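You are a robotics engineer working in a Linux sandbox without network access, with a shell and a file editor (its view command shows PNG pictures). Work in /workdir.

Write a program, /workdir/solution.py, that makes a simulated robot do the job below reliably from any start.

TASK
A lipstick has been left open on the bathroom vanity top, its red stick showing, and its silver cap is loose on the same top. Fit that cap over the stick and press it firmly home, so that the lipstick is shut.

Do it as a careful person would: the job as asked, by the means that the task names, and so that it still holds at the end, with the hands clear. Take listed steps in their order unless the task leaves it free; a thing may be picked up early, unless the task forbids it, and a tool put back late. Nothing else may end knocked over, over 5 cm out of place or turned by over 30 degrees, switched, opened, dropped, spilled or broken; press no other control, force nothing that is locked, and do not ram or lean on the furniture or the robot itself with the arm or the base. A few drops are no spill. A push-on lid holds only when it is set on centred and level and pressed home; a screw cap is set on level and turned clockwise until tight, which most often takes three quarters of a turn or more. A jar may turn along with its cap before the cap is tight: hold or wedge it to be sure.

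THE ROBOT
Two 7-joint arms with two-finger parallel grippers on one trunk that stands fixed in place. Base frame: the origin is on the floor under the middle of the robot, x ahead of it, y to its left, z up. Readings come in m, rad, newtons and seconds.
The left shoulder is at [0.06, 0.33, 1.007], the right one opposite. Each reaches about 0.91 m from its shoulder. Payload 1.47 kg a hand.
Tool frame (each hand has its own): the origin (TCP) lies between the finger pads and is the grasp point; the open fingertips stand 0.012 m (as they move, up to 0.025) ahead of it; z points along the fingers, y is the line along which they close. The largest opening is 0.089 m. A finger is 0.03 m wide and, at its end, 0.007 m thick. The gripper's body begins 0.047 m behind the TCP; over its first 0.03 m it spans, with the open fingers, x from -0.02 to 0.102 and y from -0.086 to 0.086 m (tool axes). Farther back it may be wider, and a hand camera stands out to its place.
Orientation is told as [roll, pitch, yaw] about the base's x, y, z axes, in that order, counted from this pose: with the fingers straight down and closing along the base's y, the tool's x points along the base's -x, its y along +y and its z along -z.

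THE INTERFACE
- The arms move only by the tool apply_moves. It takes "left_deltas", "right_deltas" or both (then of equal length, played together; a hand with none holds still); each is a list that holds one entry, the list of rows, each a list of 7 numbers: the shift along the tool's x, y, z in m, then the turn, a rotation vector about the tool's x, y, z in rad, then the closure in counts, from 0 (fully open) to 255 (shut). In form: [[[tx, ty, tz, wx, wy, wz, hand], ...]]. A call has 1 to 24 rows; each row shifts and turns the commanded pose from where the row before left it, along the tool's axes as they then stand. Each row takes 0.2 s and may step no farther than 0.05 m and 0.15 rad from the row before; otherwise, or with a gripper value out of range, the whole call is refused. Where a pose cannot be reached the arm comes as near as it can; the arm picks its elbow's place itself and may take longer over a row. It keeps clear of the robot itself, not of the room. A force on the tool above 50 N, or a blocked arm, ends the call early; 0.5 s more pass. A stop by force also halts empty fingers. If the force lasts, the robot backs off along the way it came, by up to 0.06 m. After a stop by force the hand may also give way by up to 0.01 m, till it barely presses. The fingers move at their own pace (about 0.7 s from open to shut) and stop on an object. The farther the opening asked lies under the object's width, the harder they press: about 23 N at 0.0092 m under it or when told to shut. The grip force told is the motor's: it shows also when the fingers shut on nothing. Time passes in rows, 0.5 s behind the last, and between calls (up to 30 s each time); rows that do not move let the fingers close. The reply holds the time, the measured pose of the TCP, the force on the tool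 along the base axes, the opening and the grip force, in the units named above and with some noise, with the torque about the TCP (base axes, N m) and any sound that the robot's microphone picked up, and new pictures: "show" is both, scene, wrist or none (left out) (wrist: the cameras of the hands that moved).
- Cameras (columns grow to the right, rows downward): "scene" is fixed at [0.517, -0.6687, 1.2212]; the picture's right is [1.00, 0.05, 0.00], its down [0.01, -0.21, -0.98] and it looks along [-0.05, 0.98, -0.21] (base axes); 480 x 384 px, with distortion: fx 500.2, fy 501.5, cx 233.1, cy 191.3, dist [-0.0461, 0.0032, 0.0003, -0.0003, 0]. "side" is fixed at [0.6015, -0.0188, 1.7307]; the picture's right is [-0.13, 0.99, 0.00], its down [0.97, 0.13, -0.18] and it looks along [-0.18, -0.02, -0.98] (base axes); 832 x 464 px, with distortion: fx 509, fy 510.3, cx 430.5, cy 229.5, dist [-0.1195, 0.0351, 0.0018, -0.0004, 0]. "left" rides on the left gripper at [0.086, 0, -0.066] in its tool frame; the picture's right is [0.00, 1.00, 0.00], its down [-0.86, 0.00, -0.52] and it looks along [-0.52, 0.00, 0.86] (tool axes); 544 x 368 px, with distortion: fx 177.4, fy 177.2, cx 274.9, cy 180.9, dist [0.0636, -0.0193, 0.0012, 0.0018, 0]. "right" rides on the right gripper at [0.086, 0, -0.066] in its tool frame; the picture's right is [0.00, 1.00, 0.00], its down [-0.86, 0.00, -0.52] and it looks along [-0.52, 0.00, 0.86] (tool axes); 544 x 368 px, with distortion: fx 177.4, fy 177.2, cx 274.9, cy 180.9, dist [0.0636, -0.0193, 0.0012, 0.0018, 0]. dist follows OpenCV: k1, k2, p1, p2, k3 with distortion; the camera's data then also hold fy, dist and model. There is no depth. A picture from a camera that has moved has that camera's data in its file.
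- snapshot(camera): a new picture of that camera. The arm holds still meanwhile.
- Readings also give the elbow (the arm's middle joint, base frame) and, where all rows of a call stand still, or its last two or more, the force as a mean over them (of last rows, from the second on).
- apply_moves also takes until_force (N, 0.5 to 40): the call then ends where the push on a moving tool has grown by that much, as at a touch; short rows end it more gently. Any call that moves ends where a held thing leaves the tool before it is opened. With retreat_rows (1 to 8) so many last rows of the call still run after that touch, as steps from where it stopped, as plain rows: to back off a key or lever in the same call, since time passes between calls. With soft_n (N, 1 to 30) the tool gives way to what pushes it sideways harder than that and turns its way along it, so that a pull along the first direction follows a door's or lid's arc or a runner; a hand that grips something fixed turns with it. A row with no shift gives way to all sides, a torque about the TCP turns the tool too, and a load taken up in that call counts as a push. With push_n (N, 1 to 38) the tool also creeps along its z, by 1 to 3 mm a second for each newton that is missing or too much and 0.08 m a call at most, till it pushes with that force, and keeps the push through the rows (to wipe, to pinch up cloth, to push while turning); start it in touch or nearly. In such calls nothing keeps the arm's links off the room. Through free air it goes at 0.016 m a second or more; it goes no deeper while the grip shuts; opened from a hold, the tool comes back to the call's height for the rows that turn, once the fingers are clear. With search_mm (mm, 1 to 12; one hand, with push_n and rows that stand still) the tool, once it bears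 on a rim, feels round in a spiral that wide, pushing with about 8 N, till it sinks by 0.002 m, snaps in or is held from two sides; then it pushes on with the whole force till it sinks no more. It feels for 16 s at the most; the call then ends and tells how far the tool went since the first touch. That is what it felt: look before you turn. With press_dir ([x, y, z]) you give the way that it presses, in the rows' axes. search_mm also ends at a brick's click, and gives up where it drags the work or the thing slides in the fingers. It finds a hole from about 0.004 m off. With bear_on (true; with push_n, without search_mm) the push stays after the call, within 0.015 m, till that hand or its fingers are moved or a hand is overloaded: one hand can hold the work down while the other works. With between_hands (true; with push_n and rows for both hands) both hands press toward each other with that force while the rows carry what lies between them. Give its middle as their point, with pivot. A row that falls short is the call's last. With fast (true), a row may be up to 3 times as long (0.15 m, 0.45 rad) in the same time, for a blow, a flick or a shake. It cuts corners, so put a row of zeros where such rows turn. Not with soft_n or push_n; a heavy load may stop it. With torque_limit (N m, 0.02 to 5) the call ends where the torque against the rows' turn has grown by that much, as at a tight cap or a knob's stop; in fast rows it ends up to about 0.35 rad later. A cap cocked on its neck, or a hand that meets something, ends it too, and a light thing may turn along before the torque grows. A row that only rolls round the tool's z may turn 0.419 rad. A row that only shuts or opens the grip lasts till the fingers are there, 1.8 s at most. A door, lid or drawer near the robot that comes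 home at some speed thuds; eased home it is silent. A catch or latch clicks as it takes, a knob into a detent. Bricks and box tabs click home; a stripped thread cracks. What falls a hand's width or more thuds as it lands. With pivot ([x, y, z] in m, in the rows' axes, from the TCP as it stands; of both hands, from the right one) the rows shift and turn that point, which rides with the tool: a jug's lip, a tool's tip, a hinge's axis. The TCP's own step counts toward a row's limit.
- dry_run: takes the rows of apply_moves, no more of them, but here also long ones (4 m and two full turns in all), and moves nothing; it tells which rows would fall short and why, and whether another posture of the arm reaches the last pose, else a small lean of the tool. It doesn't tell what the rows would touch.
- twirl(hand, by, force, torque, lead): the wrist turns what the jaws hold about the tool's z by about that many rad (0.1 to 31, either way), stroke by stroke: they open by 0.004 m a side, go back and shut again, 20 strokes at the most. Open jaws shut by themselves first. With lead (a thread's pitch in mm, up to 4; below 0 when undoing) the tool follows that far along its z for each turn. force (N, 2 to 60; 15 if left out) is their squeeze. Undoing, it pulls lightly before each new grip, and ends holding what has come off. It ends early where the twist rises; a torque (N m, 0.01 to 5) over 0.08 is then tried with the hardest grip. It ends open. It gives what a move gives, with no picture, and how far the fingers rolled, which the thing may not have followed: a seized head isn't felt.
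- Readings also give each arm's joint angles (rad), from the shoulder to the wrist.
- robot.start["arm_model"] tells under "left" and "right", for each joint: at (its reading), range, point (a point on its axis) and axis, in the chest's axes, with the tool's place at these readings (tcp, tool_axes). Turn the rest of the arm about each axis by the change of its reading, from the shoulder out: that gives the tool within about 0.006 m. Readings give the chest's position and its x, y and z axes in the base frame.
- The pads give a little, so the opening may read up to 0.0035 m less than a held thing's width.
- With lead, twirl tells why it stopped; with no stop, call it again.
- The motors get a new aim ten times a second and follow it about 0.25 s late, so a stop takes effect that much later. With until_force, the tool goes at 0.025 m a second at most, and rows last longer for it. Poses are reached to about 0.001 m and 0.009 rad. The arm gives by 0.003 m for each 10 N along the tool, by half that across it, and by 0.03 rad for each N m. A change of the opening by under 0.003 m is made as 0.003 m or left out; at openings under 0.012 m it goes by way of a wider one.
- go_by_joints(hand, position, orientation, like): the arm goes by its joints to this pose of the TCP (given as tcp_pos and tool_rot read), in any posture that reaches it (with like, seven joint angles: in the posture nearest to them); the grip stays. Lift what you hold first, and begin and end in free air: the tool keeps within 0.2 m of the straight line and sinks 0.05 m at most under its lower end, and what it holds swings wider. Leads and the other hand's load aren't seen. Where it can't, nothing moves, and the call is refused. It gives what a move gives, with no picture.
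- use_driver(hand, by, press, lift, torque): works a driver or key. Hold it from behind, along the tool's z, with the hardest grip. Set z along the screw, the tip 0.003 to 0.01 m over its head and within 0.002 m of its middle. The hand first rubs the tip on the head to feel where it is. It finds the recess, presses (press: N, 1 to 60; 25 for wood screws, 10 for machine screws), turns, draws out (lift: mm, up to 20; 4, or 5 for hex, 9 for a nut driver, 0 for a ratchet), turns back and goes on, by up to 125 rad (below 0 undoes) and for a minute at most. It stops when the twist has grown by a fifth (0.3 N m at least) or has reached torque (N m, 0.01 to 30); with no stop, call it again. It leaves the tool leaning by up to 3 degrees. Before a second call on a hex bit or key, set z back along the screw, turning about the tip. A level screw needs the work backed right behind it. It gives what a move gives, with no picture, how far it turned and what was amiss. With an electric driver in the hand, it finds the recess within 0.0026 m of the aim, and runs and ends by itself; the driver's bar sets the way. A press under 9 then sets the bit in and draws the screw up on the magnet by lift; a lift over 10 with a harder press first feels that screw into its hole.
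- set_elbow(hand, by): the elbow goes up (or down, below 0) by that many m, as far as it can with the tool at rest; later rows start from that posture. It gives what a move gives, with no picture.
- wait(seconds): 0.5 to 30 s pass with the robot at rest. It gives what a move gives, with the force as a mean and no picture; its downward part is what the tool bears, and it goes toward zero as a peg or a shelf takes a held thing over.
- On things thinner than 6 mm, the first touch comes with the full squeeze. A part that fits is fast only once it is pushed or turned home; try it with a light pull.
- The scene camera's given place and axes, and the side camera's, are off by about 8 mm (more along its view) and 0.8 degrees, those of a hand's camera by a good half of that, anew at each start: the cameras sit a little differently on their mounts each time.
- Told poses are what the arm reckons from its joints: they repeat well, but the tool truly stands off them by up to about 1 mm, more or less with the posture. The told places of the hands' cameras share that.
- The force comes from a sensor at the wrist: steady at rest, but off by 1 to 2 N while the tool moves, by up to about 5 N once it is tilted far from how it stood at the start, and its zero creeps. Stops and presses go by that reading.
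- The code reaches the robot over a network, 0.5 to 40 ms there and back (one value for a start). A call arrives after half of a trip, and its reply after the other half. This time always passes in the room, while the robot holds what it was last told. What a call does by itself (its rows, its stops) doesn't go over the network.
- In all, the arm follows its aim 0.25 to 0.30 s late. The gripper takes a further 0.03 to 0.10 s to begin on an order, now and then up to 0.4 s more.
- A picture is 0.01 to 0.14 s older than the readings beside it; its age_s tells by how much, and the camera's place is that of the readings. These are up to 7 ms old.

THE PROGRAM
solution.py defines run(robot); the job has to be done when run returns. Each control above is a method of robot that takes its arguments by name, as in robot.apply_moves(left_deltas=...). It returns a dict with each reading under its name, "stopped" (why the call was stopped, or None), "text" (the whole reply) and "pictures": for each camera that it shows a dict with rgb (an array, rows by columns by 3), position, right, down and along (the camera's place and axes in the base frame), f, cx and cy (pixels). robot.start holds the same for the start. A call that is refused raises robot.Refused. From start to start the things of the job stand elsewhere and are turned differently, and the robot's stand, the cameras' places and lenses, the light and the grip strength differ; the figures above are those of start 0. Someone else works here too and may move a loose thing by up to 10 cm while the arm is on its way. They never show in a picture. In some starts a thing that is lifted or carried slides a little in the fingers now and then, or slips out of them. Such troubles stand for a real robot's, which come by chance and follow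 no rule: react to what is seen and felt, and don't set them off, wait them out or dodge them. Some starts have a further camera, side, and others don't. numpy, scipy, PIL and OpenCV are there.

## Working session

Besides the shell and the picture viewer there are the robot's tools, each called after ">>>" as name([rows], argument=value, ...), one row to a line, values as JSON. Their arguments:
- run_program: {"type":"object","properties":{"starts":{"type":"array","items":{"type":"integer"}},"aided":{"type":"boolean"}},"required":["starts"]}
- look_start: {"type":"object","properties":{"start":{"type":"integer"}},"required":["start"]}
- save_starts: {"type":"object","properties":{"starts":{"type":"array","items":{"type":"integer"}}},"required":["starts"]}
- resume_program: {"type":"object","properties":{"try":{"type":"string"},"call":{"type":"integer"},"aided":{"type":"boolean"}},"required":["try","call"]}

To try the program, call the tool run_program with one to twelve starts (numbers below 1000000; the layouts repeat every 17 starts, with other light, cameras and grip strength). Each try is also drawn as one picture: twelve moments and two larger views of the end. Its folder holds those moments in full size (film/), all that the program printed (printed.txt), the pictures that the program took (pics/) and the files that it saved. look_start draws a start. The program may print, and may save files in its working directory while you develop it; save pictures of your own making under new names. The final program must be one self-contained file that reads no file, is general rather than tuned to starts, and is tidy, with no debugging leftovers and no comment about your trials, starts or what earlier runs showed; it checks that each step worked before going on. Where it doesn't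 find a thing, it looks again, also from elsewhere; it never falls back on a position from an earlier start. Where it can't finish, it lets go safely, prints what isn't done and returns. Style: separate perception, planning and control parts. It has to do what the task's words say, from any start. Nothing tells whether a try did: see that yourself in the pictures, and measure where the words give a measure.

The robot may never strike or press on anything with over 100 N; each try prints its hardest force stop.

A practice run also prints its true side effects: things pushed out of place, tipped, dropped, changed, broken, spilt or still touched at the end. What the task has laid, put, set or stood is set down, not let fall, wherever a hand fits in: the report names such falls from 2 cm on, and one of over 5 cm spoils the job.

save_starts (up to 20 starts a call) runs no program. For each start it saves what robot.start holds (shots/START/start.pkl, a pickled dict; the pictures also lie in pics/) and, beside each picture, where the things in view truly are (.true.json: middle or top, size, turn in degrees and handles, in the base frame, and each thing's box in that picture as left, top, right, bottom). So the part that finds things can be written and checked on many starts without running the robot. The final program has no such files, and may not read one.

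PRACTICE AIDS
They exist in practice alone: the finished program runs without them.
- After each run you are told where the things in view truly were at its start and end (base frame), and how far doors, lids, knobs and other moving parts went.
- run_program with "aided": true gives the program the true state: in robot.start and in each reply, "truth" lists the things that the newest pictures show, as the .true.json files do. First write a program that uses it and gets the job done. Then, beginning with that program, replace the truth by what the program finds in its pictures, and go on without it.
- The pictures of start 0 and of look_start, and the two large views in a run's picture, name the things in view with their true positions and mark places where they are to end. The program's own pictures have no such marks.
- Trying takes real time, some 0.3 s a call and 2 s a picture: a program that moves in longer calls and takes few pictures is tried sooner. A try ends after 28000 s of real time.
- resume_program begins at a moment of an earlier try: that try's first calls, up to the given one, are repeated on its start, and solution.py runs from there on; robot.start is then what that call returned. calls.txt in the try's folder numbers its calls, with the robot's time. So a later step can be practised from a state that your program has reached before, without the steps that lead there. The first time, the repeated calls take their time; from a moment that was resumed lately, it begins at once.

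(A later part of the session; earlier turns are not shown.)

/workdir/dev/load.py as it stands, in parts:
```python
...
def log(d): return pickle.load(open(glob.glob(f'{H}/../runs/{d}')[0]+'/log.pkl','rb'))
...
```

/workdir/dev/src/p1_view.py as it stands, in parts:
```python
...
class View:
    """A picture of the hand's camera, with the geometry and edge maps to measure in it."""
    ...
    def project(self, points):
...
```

```bash
cd /workdir; cat dev/load.py dev/t1.py dev/exp_base.py; cat solution.py | tail -80; nproc; free -g
```

```text
import pickle,glob,numpy as np,os
np.set_printoptions(precision=2,suppress=True,linewidth=220)
H=os.path.dirname(os.path.abspath(__file__))
def source(upto='p9'): return ''.join(open(f).read() for f in sorted(glob.glob(H+'/src/p*.py')) if os.path.basename(f)[:2]<=upto)
exec(compile(source(),'sol','exec'),globals())
def log(d): return pickle.load(open(glob.glob(f'{H}/../runs/{d}')[0]+'/log.pkl','rb'))
def foot(l,n):
    t=l['truth'][n]; return np.array([*t['centre'][:2],0.86])
from load import *
import sys
for s in range(7,17):
    L=log(f'006_start{s}'); by={l['tag']:l for l in L}
    lip=foot(L[0],'lipstick'); cap=foot(by['capA'],'lipstick cap')
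    m=np.zeros(7); V={t:View(by[t]['pic'],m) for t in by}
    lt=['surveyA','surveyB']+[f'cal{k}' for k in range(6)]; ct=['capA','capB','low','at']
    x=np.r_[m,lip,cap[:2]]
    for it in range(3):
        obs=[]
        for t in lt+(ct if it else []):
            v=V[t]; v.remount(x[:7]); isl=t in lt
            f=x[7:10] if isl else np.r_[x[10:12],x[9]]; h=STICK_MIDDLE if isl else CAP_LENGTH
            M=(v.red_edges if isl else v.grey_edges).match(outline(v,STICK if isl else CAP_TOP,f),14 if it==0 else 5)
            obs.append((t,isl,h,v.project(f+h*UP)+M.shift,M))
        def res(x,use):
            r=[]
            for t,isl,h,px,M in obs:
                V[t].remount(x[:7]); f=x[7:10] if isl else np.r_[x[10:12],x[9]]
                r.append((V[t].project(f+h*UP)-px)/0.25)
            return np.r_[np.ravel(r),x[:3]/0.012,x[3:6]/[.005,.005,.008],x[6]/float(sys.argv[1]),(x[10:12]-cap[:2])/1]
        S=least_squares(res,x,args=(0,),x_scale=1e-3,loss='soft_l1'); x=S.x
    cov=np.linalg.inv(S.jac.T@S.jac)
    print(s,'mount',x[:7]*1e3,'lip',(x[7:10]-lip)*1e3,'cap',(x[10:12]-cap[:2])*1e3,'rms %.2f'%(0.25*np.sqrt(np.mean(S.fun[:2*len(obs)]**2))))
    if len(sys.argv)>2: print('    sc',np.array([o[4].score for o in obs]),'sw',np.array([o[4].swell for o in obs]))
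print('sd',np.sqrt(np.diag(cov))*1e3)
import numpy as np, pickle
from scipy.spatial.transform import Rotation as Rot
np.set_printoptions(precision=4,suppress=True,linewidth=200)
R0=np.diag([-1.,1,-1])
def toolR(rpy): return Rot.from_euler('xyz',rpy).as_matrix()@R0
def lean(az,th):
    return Rot.from_euler('z',az).as_matrix()@Rot.from_euler('y',-th).as_matrix()@np.diag([1.,-1,-1])
SH=np.array([0.06,-0.33,1.007])
def azim(p): return np.arctan2(p[1]-SH[1],p[0]-SH[0])
LOG=[]
class Arm:
    def __init__(s,robot,hand='right'):
        s.r=robot; s.h=hand; s.last=robot.start; s.grip=0; s.truth={}
        s.take(robot.start); s.cp,s.cR=s.p,s.R
    def take(s,rep):
        if s.h+'_tcp_pos' in rep: s.last=rep
        tr=rep.get('truth')
        if tr:
            for t in (tr['things'] if isinstance(tr,dict) else tr): s.truth[t['name']]=t
        return rep
    @property
    def p(s): return np.array(s.last[s.h+'_tcp_pos'])
    @property
    def R(s): return toolR(s.last[s.h+'_tool_rot'])
    def show(s,tag):
        l=s.last;h=s.h
        extra=[x for x in l['text'].split('\n') if not x.startswith(('left_','right_','chest','t:','right joints'))]
        print(tag,'t',l['t'],'p',s.p,'e',((s.p-s.cp)*1000).round(1),'er',(1000*Rot.from_matrix(s.R@s.cR.T).as_rotvec()).round(),'F',l[h+'_contact_force'],'T',l[h+'_torque'],'op',l[h+'_opening'],'gf',l[h+'_gripper_force'],extra)
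    def rows(s,p,R,step=0.04,turn=0.13,n=None):
        p0,Ra=s.cp,s.cR
        w=Rot.from_matrix(Ra.T@R).as_rotvec()
        n=n or max(1,int(np.ceil(max(np.linalg.norm(p-p0)/step,np.linalg.norm(w)/turn))))
        out=[];Rk=Ra
        for k in range(n):
            out.append([*(Rk.T@(p-p0)/n),*(w/n),s.grip]); Rk=Rk@Rot.from_rotvec(w/n).as_matrix()
        return [[float(x) for x in r] for r in out]
    def play(s,rows,**kw):
        for i in range(0,len(rows),24):
            rep=s.take(s.r.apply_moves(**{s.h+'_deltas':[rows[i:i+24]]},**kw))
            for r in rows[i:i+24]:
                s.cp=s.cp+s.cR@np.array(r[:3]); s.cR=s.cR@Rot.from_rotvec(r[3:6]).as_matrix()
            if rep['stopped'] or 'commanded pose is now' in rep['text']:
                s.cp,s.cR=s.p,s.R; break
        return rep
    def goto(s,p,R=None,step=0.04,n=None,still=0,**kw):
        return s.play(s.rows(np.array(p,float),s.cR if R is None else R,step,n=n)+[[0,0,0,0,0,0,s.grip]]*still,**kw)
    def setgrip(s,g,**kw):
        s.grip=g; return s.play([[0,0,0,0,0,0,g]],**kw)
    def snap(s,tag,cam=None):
        rep=s.take(s.r.snapshot(camera=cam or s.h))
        c=cam or s.h
        LOG.append(dict(tag=tag,cam=c,pic=rep['pictures'][c],p=s.p,R=s.R,op=s.last[s.h+'_opening'],truth=dict(s.truth)))
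        return rep
    def tr(s):
        print('      ',*[(n[-3:],s.truth[n]['centre'],s.truth[n]['tilt'],s.truth[n]['foot_top_z']) for n in ('lipstick','lipstick cap') if n in s.truth])
    def pos(s,n): return np.array(s.truth[n]['centre'])
def dump(): pickle.dump(LOG,open('log.pkl','wb'))
        s.r=robot; s.h=hand; s.last=robot.start; s.grip=0; s.truth={}
        s.take(robot.start); s.cp,s.cR=s.p,s.R
    def take(s,rep):
        if s.h+'_tcp_pos' in rep: s.last=rep
        tr=rep.get('truth')
        if tr:
            for t in (tr['things'] if isinstance(tr,dict) else tr): s.truth[t['name']]=t
        return rep
    @property
    def p(s): return np.array(s.last[s.h+'_tcp_pos'])
    @property
    def R(s): return toolR(s.last[s.h+'_tool_rot'])
    def show(s,tag):
        l=s.last;h=s.h
        extra=[x for x in l['text'].split('\n') if not x.startswith(('left_','right_','chest','t:','right joints'))]
        print(tag,'t',l['t'],'p',s.p,'e',((s.p-s.cp)*1000).round(1),'er',(1000*Rot.from_matrix(s.R@s.cR.T).as_rotvec()).round(),'F',l[h+'_contact_force'],'T',l[h+'_torque'],'op',l[h+'_opening'],'gf',l[h+'_gripper_force'],extra)
    def rows(s,p,R,step=0.04,turn=0.13,n=None):
        p0,Ra=s.cp,s.cR
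        w=Rot.from_matrix(Ra.T@R).as_rotvec()
        n=n or max(1,int(np.ceil(max(np.linalg.norm(p-p0)/step,np.linalg.norm(w)/turn))))
        out=[];Rk=Ra
        for k in range(n):
            out.append([*(Rk.T@(p-p0)/n),*(w/n),s.grip]); Rk=Rk@Rot.from_rotvec(w/n).as_matrix()
        return [[float(x) for x in r] for r in out]
    def play(s,rows,**kw):
        for i in range(0,len(rows),24):
            rep=s.take(s.r.apply_moves(**{s.h+'_deltas':[rows[i:i+24]]},**kw))
            for r in rows[i:i+24]:
                s.cp=s.cp+s.cR@np.array(r[:3]); s.cR=s.cR@Rot.from_rotvec(r[3:6]).as_matrix()
            if rep['stopped'] or 'commanded pose is now' in rep['text']:
                s.cp,s.cR=s.p,s.R; break
        return rep
    def goto(s,p,R=None,step=0.04,n=None,still=0,**kw):
        return s.play(s.rows(np.array(p,float),s.cR if R is None else R,step,n=n)+[[0,0,0,0,0,0,s.grip]]*still,**kw)
    def setgrip(s,g,**kw):
        s.grip=g; return s.play([[0,0,0,0,0,0,g]],**kw)
    def snap(s,tag,cam=None):
        rep=s.take(s.r.snapshot(camera=cam or s.h))
        c=cam or s.h
        LOG.append(dict(tag=tag,cam=c,pic=rep['pictures'][c],p=s.p,R=s.R,op=s.last[s.h+'_opening'],truth=dict(s.truth)))
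        return rep
    def tr(s):
        print('      ',*[(n[-3:],s.truth[n]['centre'],s.truth[n]['tilt'],s.truth[n]['foot_top_z']) for n in ('lipstick','lipstick cap') if n in s.truth])
    def pos(s,n): return np.array(s.truth[n]['centre'])
def dump(): pickle.dump(LOG,open('log.pkl','wb'))
def run(robot):
    l=Arm(robot,'left'); l.goto([0.27,0.27,1.2])
    a=Arm(robot); Z=0.86; th=np.radians(30); G=0.040; snap=a.snap
    C=lambda:a.pos('lipstick cap'); Lp=lambda:a.pos('lipstick')
    rng=np.random.default_rng(int(abs(a.p[2])*1e4))
    U=lambda az:np.array([np.cos(az),np.sin(az),0])
    def view(tag,P,daz,t,back,side,h):
        az=azim(P)+daz
        a.goto(np.array([P[0],P[1],Z+h])-back*U(az)+side*U(az+np.pi/2),lean(az,np.radians(t)),still=2); snap(tag)
        if 'reach' in a.last['text']: print('short',tag)
    def survey(tag):
        a.goto([0.53,-0.12,1.10],lean(0.2,np.radians(20)),still=2); snap(tag+'A')
        a.goto([0.57,0.02,1.10],lean(0.7,np.radians(20)),still=2); snap(tag+'B')
    try:
        l0,c0=Lp(),C()
        a.grip=245
        a.goto([0.48,-0.15,1.12],Rot.from_euler('z',-1.2).as_matrix()@R0)
        survey('survey')
        for k,v in enumerate([(0,30,.04,0,.11),(-.45,30,.04,-.03,.11),(.75,32,.03,0,.11),(0,50,.02,0,.105),(0,15,.06,0,.11),(0,30,.11,0,.105)]): view(f'cal{k}',Lp(),*v)
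        a.grip=135
        view('capA',C(),0,30,.05,0,.11); view('capB',C(),0,30,0.0,0,.105)
        cap=C(); R=lean(azim(cap),th)
        a.goto([cap[0],cap[1],Z+G+0.035],R,still=2); snap('low')
        a.goto([cap[0],cap[1],Z+G],R,still=2); snap('at')
        a.setgrip(255); snap('grip')
        a.goto([cap[0],cap[1],Z+G+0.08],R,still=2); snap('lift')
        for k,b in enumerate((0.04,0.02,0)): view(f'hover{k}',Lp(),0,30,b,0,G+0.076)
        print('moved',(Lp()-l0)[:2],(cap-c0)[:2],'tilt',a.truth['lipstick cap']['tilt'],'op',a.last['right_opening'])
        if a.last['right_opening']>0.01:
            P=c0+[rng.uniform(-0.01,0.06),rng.uniform(-0.04,0.0),0]
            a.goto([P[0],P[1],Z+G+0.08]); a.goto([P[0],P[1],Z+0.05],lean(azim(P)+rng.uniform(-.3,1.2),np.radians(-12 if rng.random()<.5 else 58)),still=1)
            a.setgrip(100); a.goto(a.cp+[0,0,0.08])
        a.grip=245; survey('lying')
        view('lyA',C(),0,30,.05,0,.11); view('lyB',C(),0,30,0.02,-0.05,.11); view('lyC',C(),0,30,.12,0,.10); view('lyD',C(),0,5,0.0,0,.09)
    finally: dump()
2
               total        used        free      shared  buff/cache   available
Mem:               3           0           3           0           0           3
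Swap:              0           0           0
```

```bash
cd /workdir/dev; cat > m1.py <<'E'
from load import *
import sys
rows=[]
for s in sys.argv[1].split(','):
    by={l['tag']:l for l in log(s)}
    rows.append(np.hstack([by[t]['pic']['rgb'] for t in sys.argv[2].split(',')]))
cv2.imwrite('/workdir/view/a.png',np.vstack(rows)[...,::-1])
E
python m1.py 006_start7,006_start9,006_start12 surveyA,surveyB,capA
```

```text
(no output)
```

View /workdir/view/a.png

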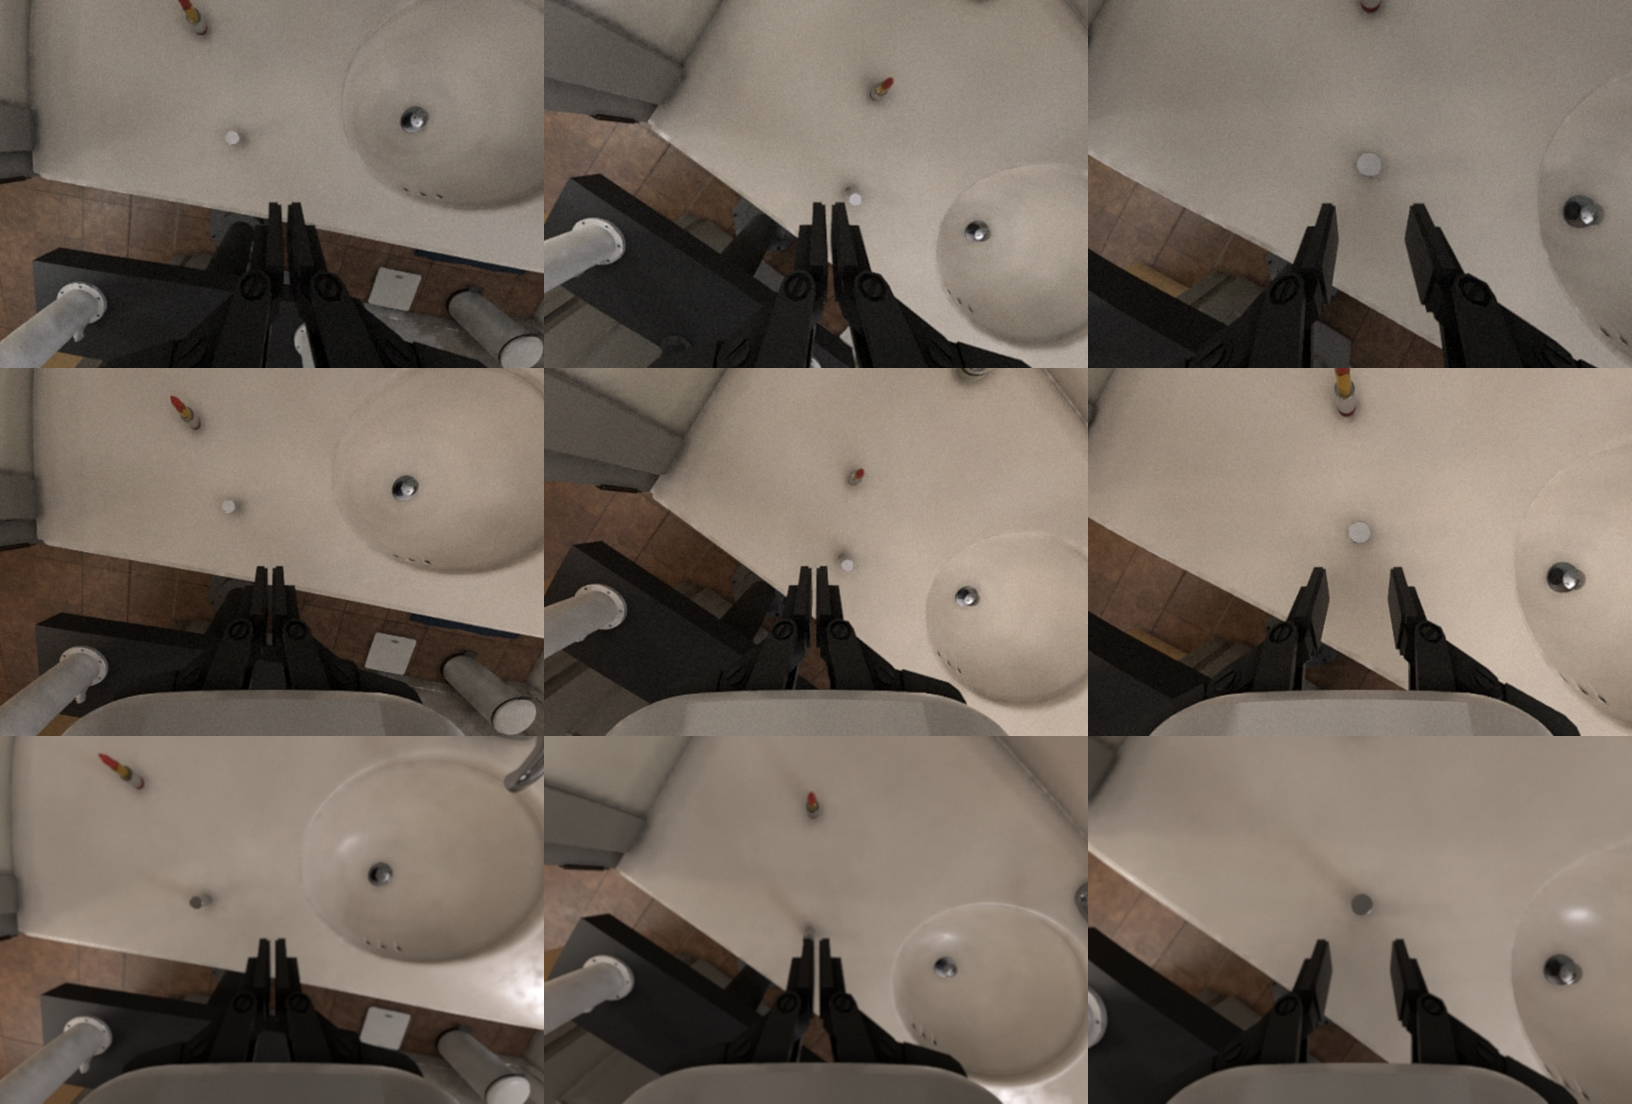

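```bash
cd /workdir; cut -c1-260 runs/005_start5/printed.txt | tail -32; echo; cut -c1-260 runs/004_start2/printed.txt | tail -24
```

```text
grip t 37.9 p [ 0.5805 -0.0405  0.9002] e [ 0.5 -0.5  0.2] er [-5.  1.  2.] F [-0.1, 0.1, -0.1] T [-0.02, 0.02, -0.07] op 0.0208 gf 27.4 []
       ('ick', [0.613, 0.077, 0.893], 0, [0.86, 0.926]) ('cap', [0.614, 0.077, 0.958], 0, [0.934, 0.981])
touch [ 1.1748 -0.5185 26.6022]
push10 t 47.5 p [0.6144 0.0765 0.9263] e [ 0.2  0.  -0.5] er [ 3. -4. -1.] F [-1.5, -1.2, 9.6] T [-0.18, 0.19, -0.06] op 0.0208 gf 28.0 []
[ 1.5369 -0.3996 26.1025]
       ('ick', [0.614, 0.076, 0.893], 0, [0.86, 0.926]) ('cap', [0.614, 0.076, 0.91], 0, [0.886, 0.934])
push20 t 50.1 p [0.6152 0.0772 0.9263] e [ 1.   0.7 -0.5] er [ 11. -13.  -2.] F [-4.6, -3.4, 19.0] T [-0.2, 0.23, -0.06] op 0.0208 gf 27.9 []
[ 2.6856  0.6407 26.1075]
       ('ick', [0.615, 0.077, 0.893], 0, [0.86, 0.926]) ('cap', [0.615, 0.077, 0.91], 0, [0.886, 0.933])
push30 t 52.6 p [0.6178 0.0789 0.9081] e [  3.6   2.4 -18.7] er [ 19. -22.  -1.] F [-2.7, -1.5, 23.7] T [-0.11, 0.14, -0.04] op 0.0208 gf 27.5 []
[5.6744 2.6259 7.9182]
       ('ick', [0.616, 0.077, 0.893], 0, [0.86, 0.926]) ('cap', [0.616, 0.077, 0.91], 0, [0.886, 0.933])
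push38 t 55.2 p [0.6187 0.0788 0.8892] e [  4.5   2.3 -37.6] er [ 24. -30.  -4.] F [-9.7, -5.8, 38.2] T [-0.24, 0.19, -0.12] op 0.0208 gf 28.1 []
[  6.8691   2.7359 -10.9699]
       ('ick', [0.616, 0.077, 0.893], 0, [0.86, 0.926]) ('cap', [0.616, 0.077, 0.91], 0, [0.886, 0.934])
after t 56.1 p [0.6187 0.0788 0.8892] e [  4.5   2.3 -37.6] er [ 24. -30.  -4.] F [-9.6, -5.7, 38.1] T [-0.25, 0.2, -0.13] op 0.0208 gf 28.0 []
ease t 58.7 p [0.614  0.0763 0.8893] e [ -0.2  -0.2 -37.5] er [-1.  1. -0.] F [0.1, -0.1, 2.3] T [-0.02, 0.04, -0.05] op 0.0208 gf 28.2 []
       ('ick', [0.611, 0.075, 0.893], 2, [0.86, 0.927]) ('cap', [0.612, 0.075, 0.91], 2, [0.886, 0.934])
ease t 61.2 p [0.614  0.0763 0.8893] e [ -0.2  -0.2 -37.5] er [ 1. -1.  0.] F [-0.2, -0.1, 1.9] T [-0.03, 0.03, -0.05] op 0.0208 gf 27.7 []
       ('ick', [0.611, 0.075, 0.893], 2, [0.86, 0.927]) ('cap', [0.612, 0.075, 0.91], 2, [0.886, 0.934])
open t 62.4 p [0.6138 0.0762 0.8886] e [ -0.4  -0.3 -38.2] er [-1.  1. -0.] F [-0.1, 0.2, 1.0] T [-0.05, 0.04, -0.06] op 0.0544 gf 0.0 []
up t 63.5 p [0.6137 0.076  0.9476] e [-0.1 -0.2 -1. ] er [0. 0. 0.] F [-0.1, 0.0, -0.3] T [-0.01, 0.02, -0.05] op 0.0544 gf 0.0 []
       ('ick', [0.61, 0.074, 0.893], 0, [0.86, 0.926]) ('cap', [0.61, 0.074, 0.91], 0, [0.886, 0.933])

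grip force 22.6
touch at mouth height 0.02769931701827477
       ('ick', [0.735, -0.018, 0.893], 0, [0.86, 0.926]) ('cap', [0.736, -0.018, 0.911], 0, [0.888, 0.935])
  0 h=[-0.0355  0.3621 27.5006] F=[-0.19, -0.24, 2.79] []
  1 h=[ 0.2364  0.3954 27.502 ] F=[-0.54, -0.2, 4.19] []
  2 h=[ 0.4364  0.2954 27.402 ] F=[-0.95, -0.33, 5.19] []
  3 h=[ 0.9089  0.2273 27.4034] F=[-1.94, -0.7, 7.22] []
  4 h=[ 1.0089  0.2273 27.4034] F=[-2.45, -0.83, 8.23] []
  5 h=[ 1.0167  0.2771 27.306 ] F=[-2.02, -0.96, 9.69] []
  6 h=[ 1.5167  0.3771 27.306 ] F=[-3.44, -1.22, 11.12] []
  7 h=[ 1.66    0.5445 27.2099] F=[-3.47, -1.54, 12.62] []
  8 h=[ 1.76    0.8445 27.2099] F=[-3.6, -1.63, 13.55] []
  9 h=[ 1.4882  0.7112 26.4078] F=[-4.5, -1.93, 14.54] ['heard: snap']
  10 h=[ 1.76    0.7445 26.4099] F=[-4.84, -2.01, 15.8] []
  11 h=[ 2.0324  0.9767 26.3121] F=[-5.13, -2.11, 16.73] []
  12 h=[ 2.7402  1.0265 26.2157] F=[-5.38, -1.53, 18.33] []
  13 h=[ 3.1115  1.1609 26.1182] F=[-5.79, -1.65, 19.31] []
  14 h=[ 3.3199  1.3095 26.0224] F=[-4.79, -1.68, 20.76] []
  15 h=[ 3.6917  1.5426 26.0254] F=[-5.31, -1.91, 21.8] []
CHANGE pushed 51.7 ('lipstick', False) [3. 1. 0.] 0 -> 0 op 0.0207
       ('ick', [0.738, -0.017, 0.893], 0, [0.86, 0.926]) ('cap', [0.738, -0.017, 0.91], 0, [0.886, 0.934])
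CHANGE open 53.9 ('lipstick', False) [-3. -1.  0.] 0 -> 0 op 0.054
CHANGE open 53.9 ('lipstick cap', False) [155.  22.  27.] 0 -> 0 op 0.054
       ('ick', [0.735, -0.018, 0.893], 0, [0.86, 0.926]) ('cap', [0.735, -0.018, 0.91], 0, [0.886, 0.933])
```

```bash
cd /workdir/dev; cat > m2.py <<'E'
from load import *
import sys
rows=[]
for s in sys.argv[1].split(','):
    by={l['tag']:l for l in log(s)}
    r=[]
    for t in sys.argv[2].split(','):
        c=by[t]['pic']['rgb'][150:290,225:325]
        r.append(cv2.resize(np.clip(c*1.35,0,255).astype(np.uint8),None,fx=2.6,fy=2.6,interpolation=cv2.INTER_CUBIC))
    rows.append(np.hstack(r))
cv2.imwrite('/workdir/view/a.png',np.vstack(rows)[...,::-1])
E
python m2.py 006_start7,006_start10,006_start12 at,grip,lift,hover0,hover1,hover2
```

```text
(no output)
```

View /workdir/view/a.png

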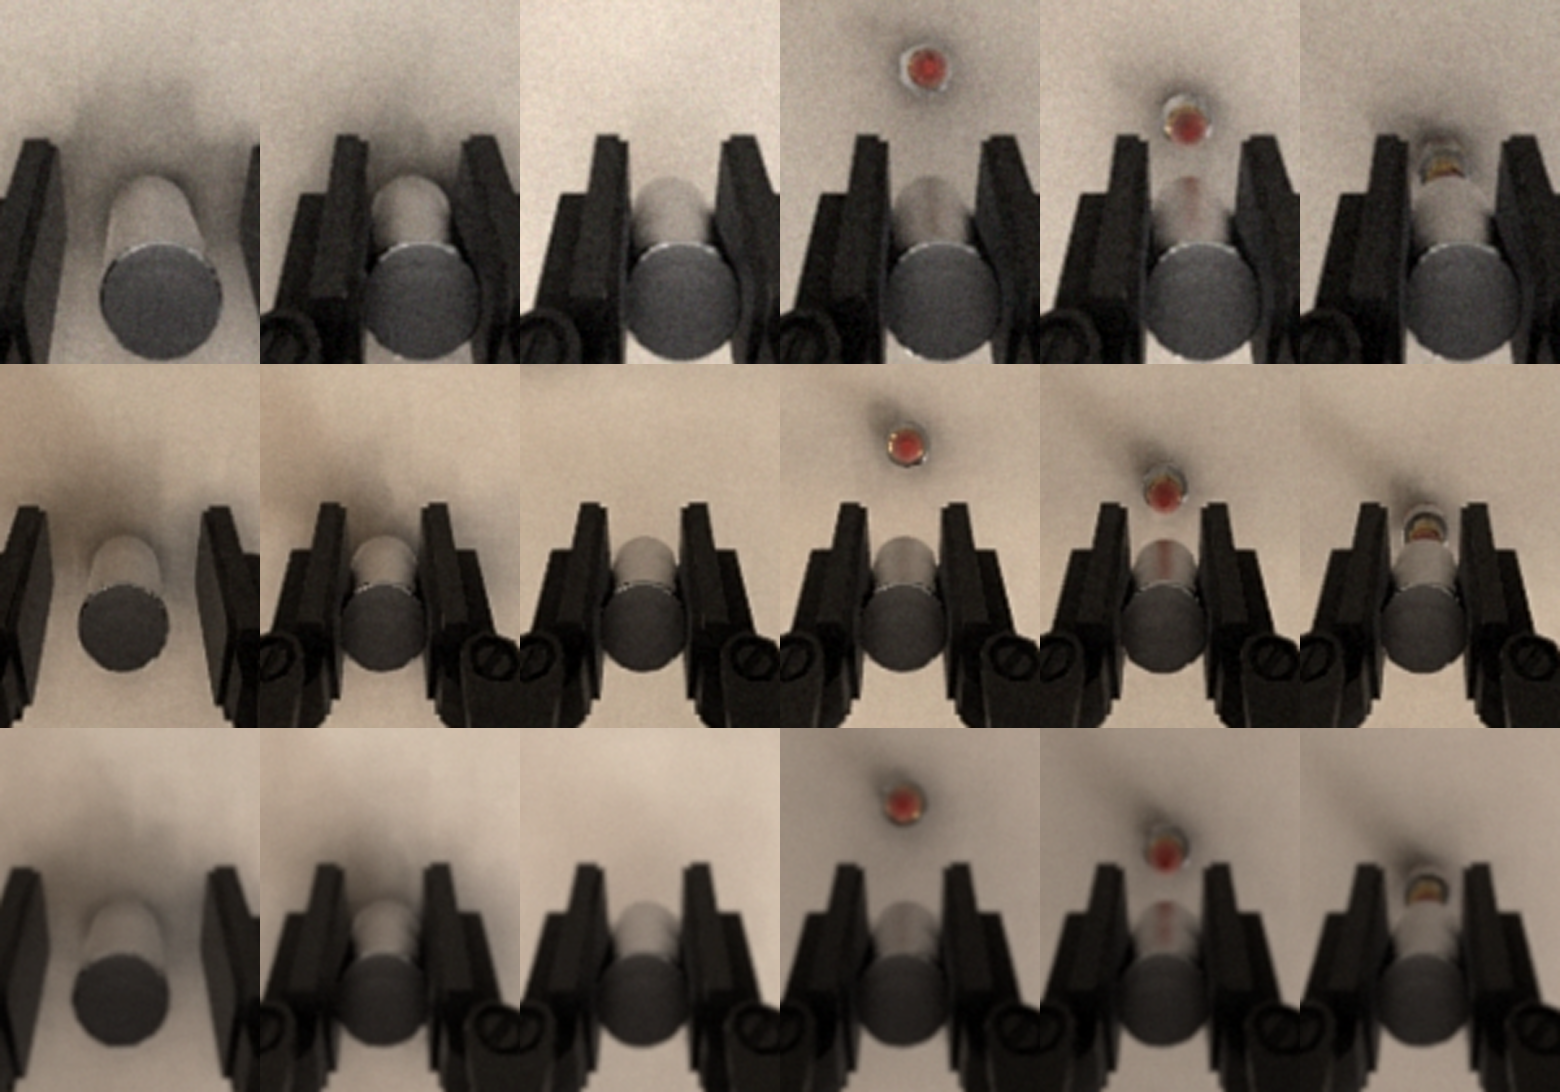

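```bash
cd /workdir/dev; cat > m3.py <<'E'
from load import *
import sys
rows=[]
for s in sys.argv[1].split(','):
    by={l['tag']:l for l in log('006_start'+s)}
    r=[]
    T=by['lyD']['truth']['lipstick cap']; print(s,{k:T[k] for k in T if k not in('name','box')}, by['capA']['truth']['lipstick cap']['centre'])
    for t in 'lyingA,lyingB,lyA,lyB,lyC,lyD'.split(','):
        v=View(by[t]['pic'],np.zeros(7)); px=v.project(np.array(T['centre']))
        c=cv2.getRectSubPix(by[t]['pic']['rgb'],(80,80),tuple(map(float,px)))
        r.append(cv2.resize(np.clip(c*1.35,0,255).astype(np.uint8),None,fx=2.6,fy=2.6,interpolation=cv2.INTER_CUBIC))
    rows.append(np.vstack(r))
cv2.imwrite('/workdir/view/a.png',np.hstack(rows)[...,::-1])
E
python m3.py 7,8,9,10,11,12,13,14,15,16
```

```text
7 {'centre': [0.603, -0.054, 0.871], 'size': [0.021, 0.021, 0.047], 'yaw': -26.0, 'tilt': 90, 'foot_top_z': [0.856, 0.885]} [0.58, -0.04, 0.883]
8 {'centre': [0.577, 0.001, 0.871], 'size': [0.021, 0.021, 0.047], 'yaw': -68.0, 'tilt': 90, 'foot_top_z': [0.856, 0.885]} [0.53, 0.01, 0.883]
9 {'centre': [0.615, -0.113, 0.871], 'size': [0.021, 0.021, 0.047], 'yaw': -72.0, 'tilt': 90, 'foot_top_z': [0.856, 0.885]} [0.58, -0.04, 0.883]
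10 {'centre': [0.594, -0.084, 0.871], 'size': [0.021, 0.021, 0.047], 'yaw': -60.0, 'tilt': 90, 'foot_top_z': [0.856, 0.885]} [0.58, -0.04, 0.883]
11 {'centre': [0.586, -0.006, 0.871], 'size': [0.021, 0.021, 0.047], 'yaw': -10.0, 'tilt': 90, 'foot_top_z': [0.856, 0.885]} [0.58, 0.01, 0.883]
12 {'centre': [0.524, -0.029, 0.871], 'size': [0.021, 0.021, 0.047], 'yaw': 2.0, 'tilt': 90, 'foot_top_z': [0.856, 0.885]} [0.53, 0.01, 0.883]
13 {'centre': [0.587, -0.067, 0.871], 'size': [0.021, 0.021, 0.047], 'yaw': -81.0, 'tilt': 90, 'foot_top_z': [0.859, 0.882]} [0.58, -0.04, 0.883]
14 {'centre': [0.575, -0.021, 0.871], 'size': [0.021, 0.021, 0.047], 'yaw': -54.0, 'tilt': 90, 'foot_top_z': [0.856, 0.885]} [0.58, 0.01, 0.883]
15 {'centre': [0.594, -0.087, 0.871], 'size': [0.021, 0.021, 0.047], 'yaw': -34.0, 'tilt': 90, 'foot_top_z': [0.858, 0.883]} [0.58, -0.04, 0.883]
16 {'centre': [0.589, -0.124, 0.871], 'size': [0.021, 0.021, 0.047], 'yaw': -42.0, 'tilt': 90, 'foot_top_z': [0.856, 0.885]} [0.58, -0.09, 0.883]
```

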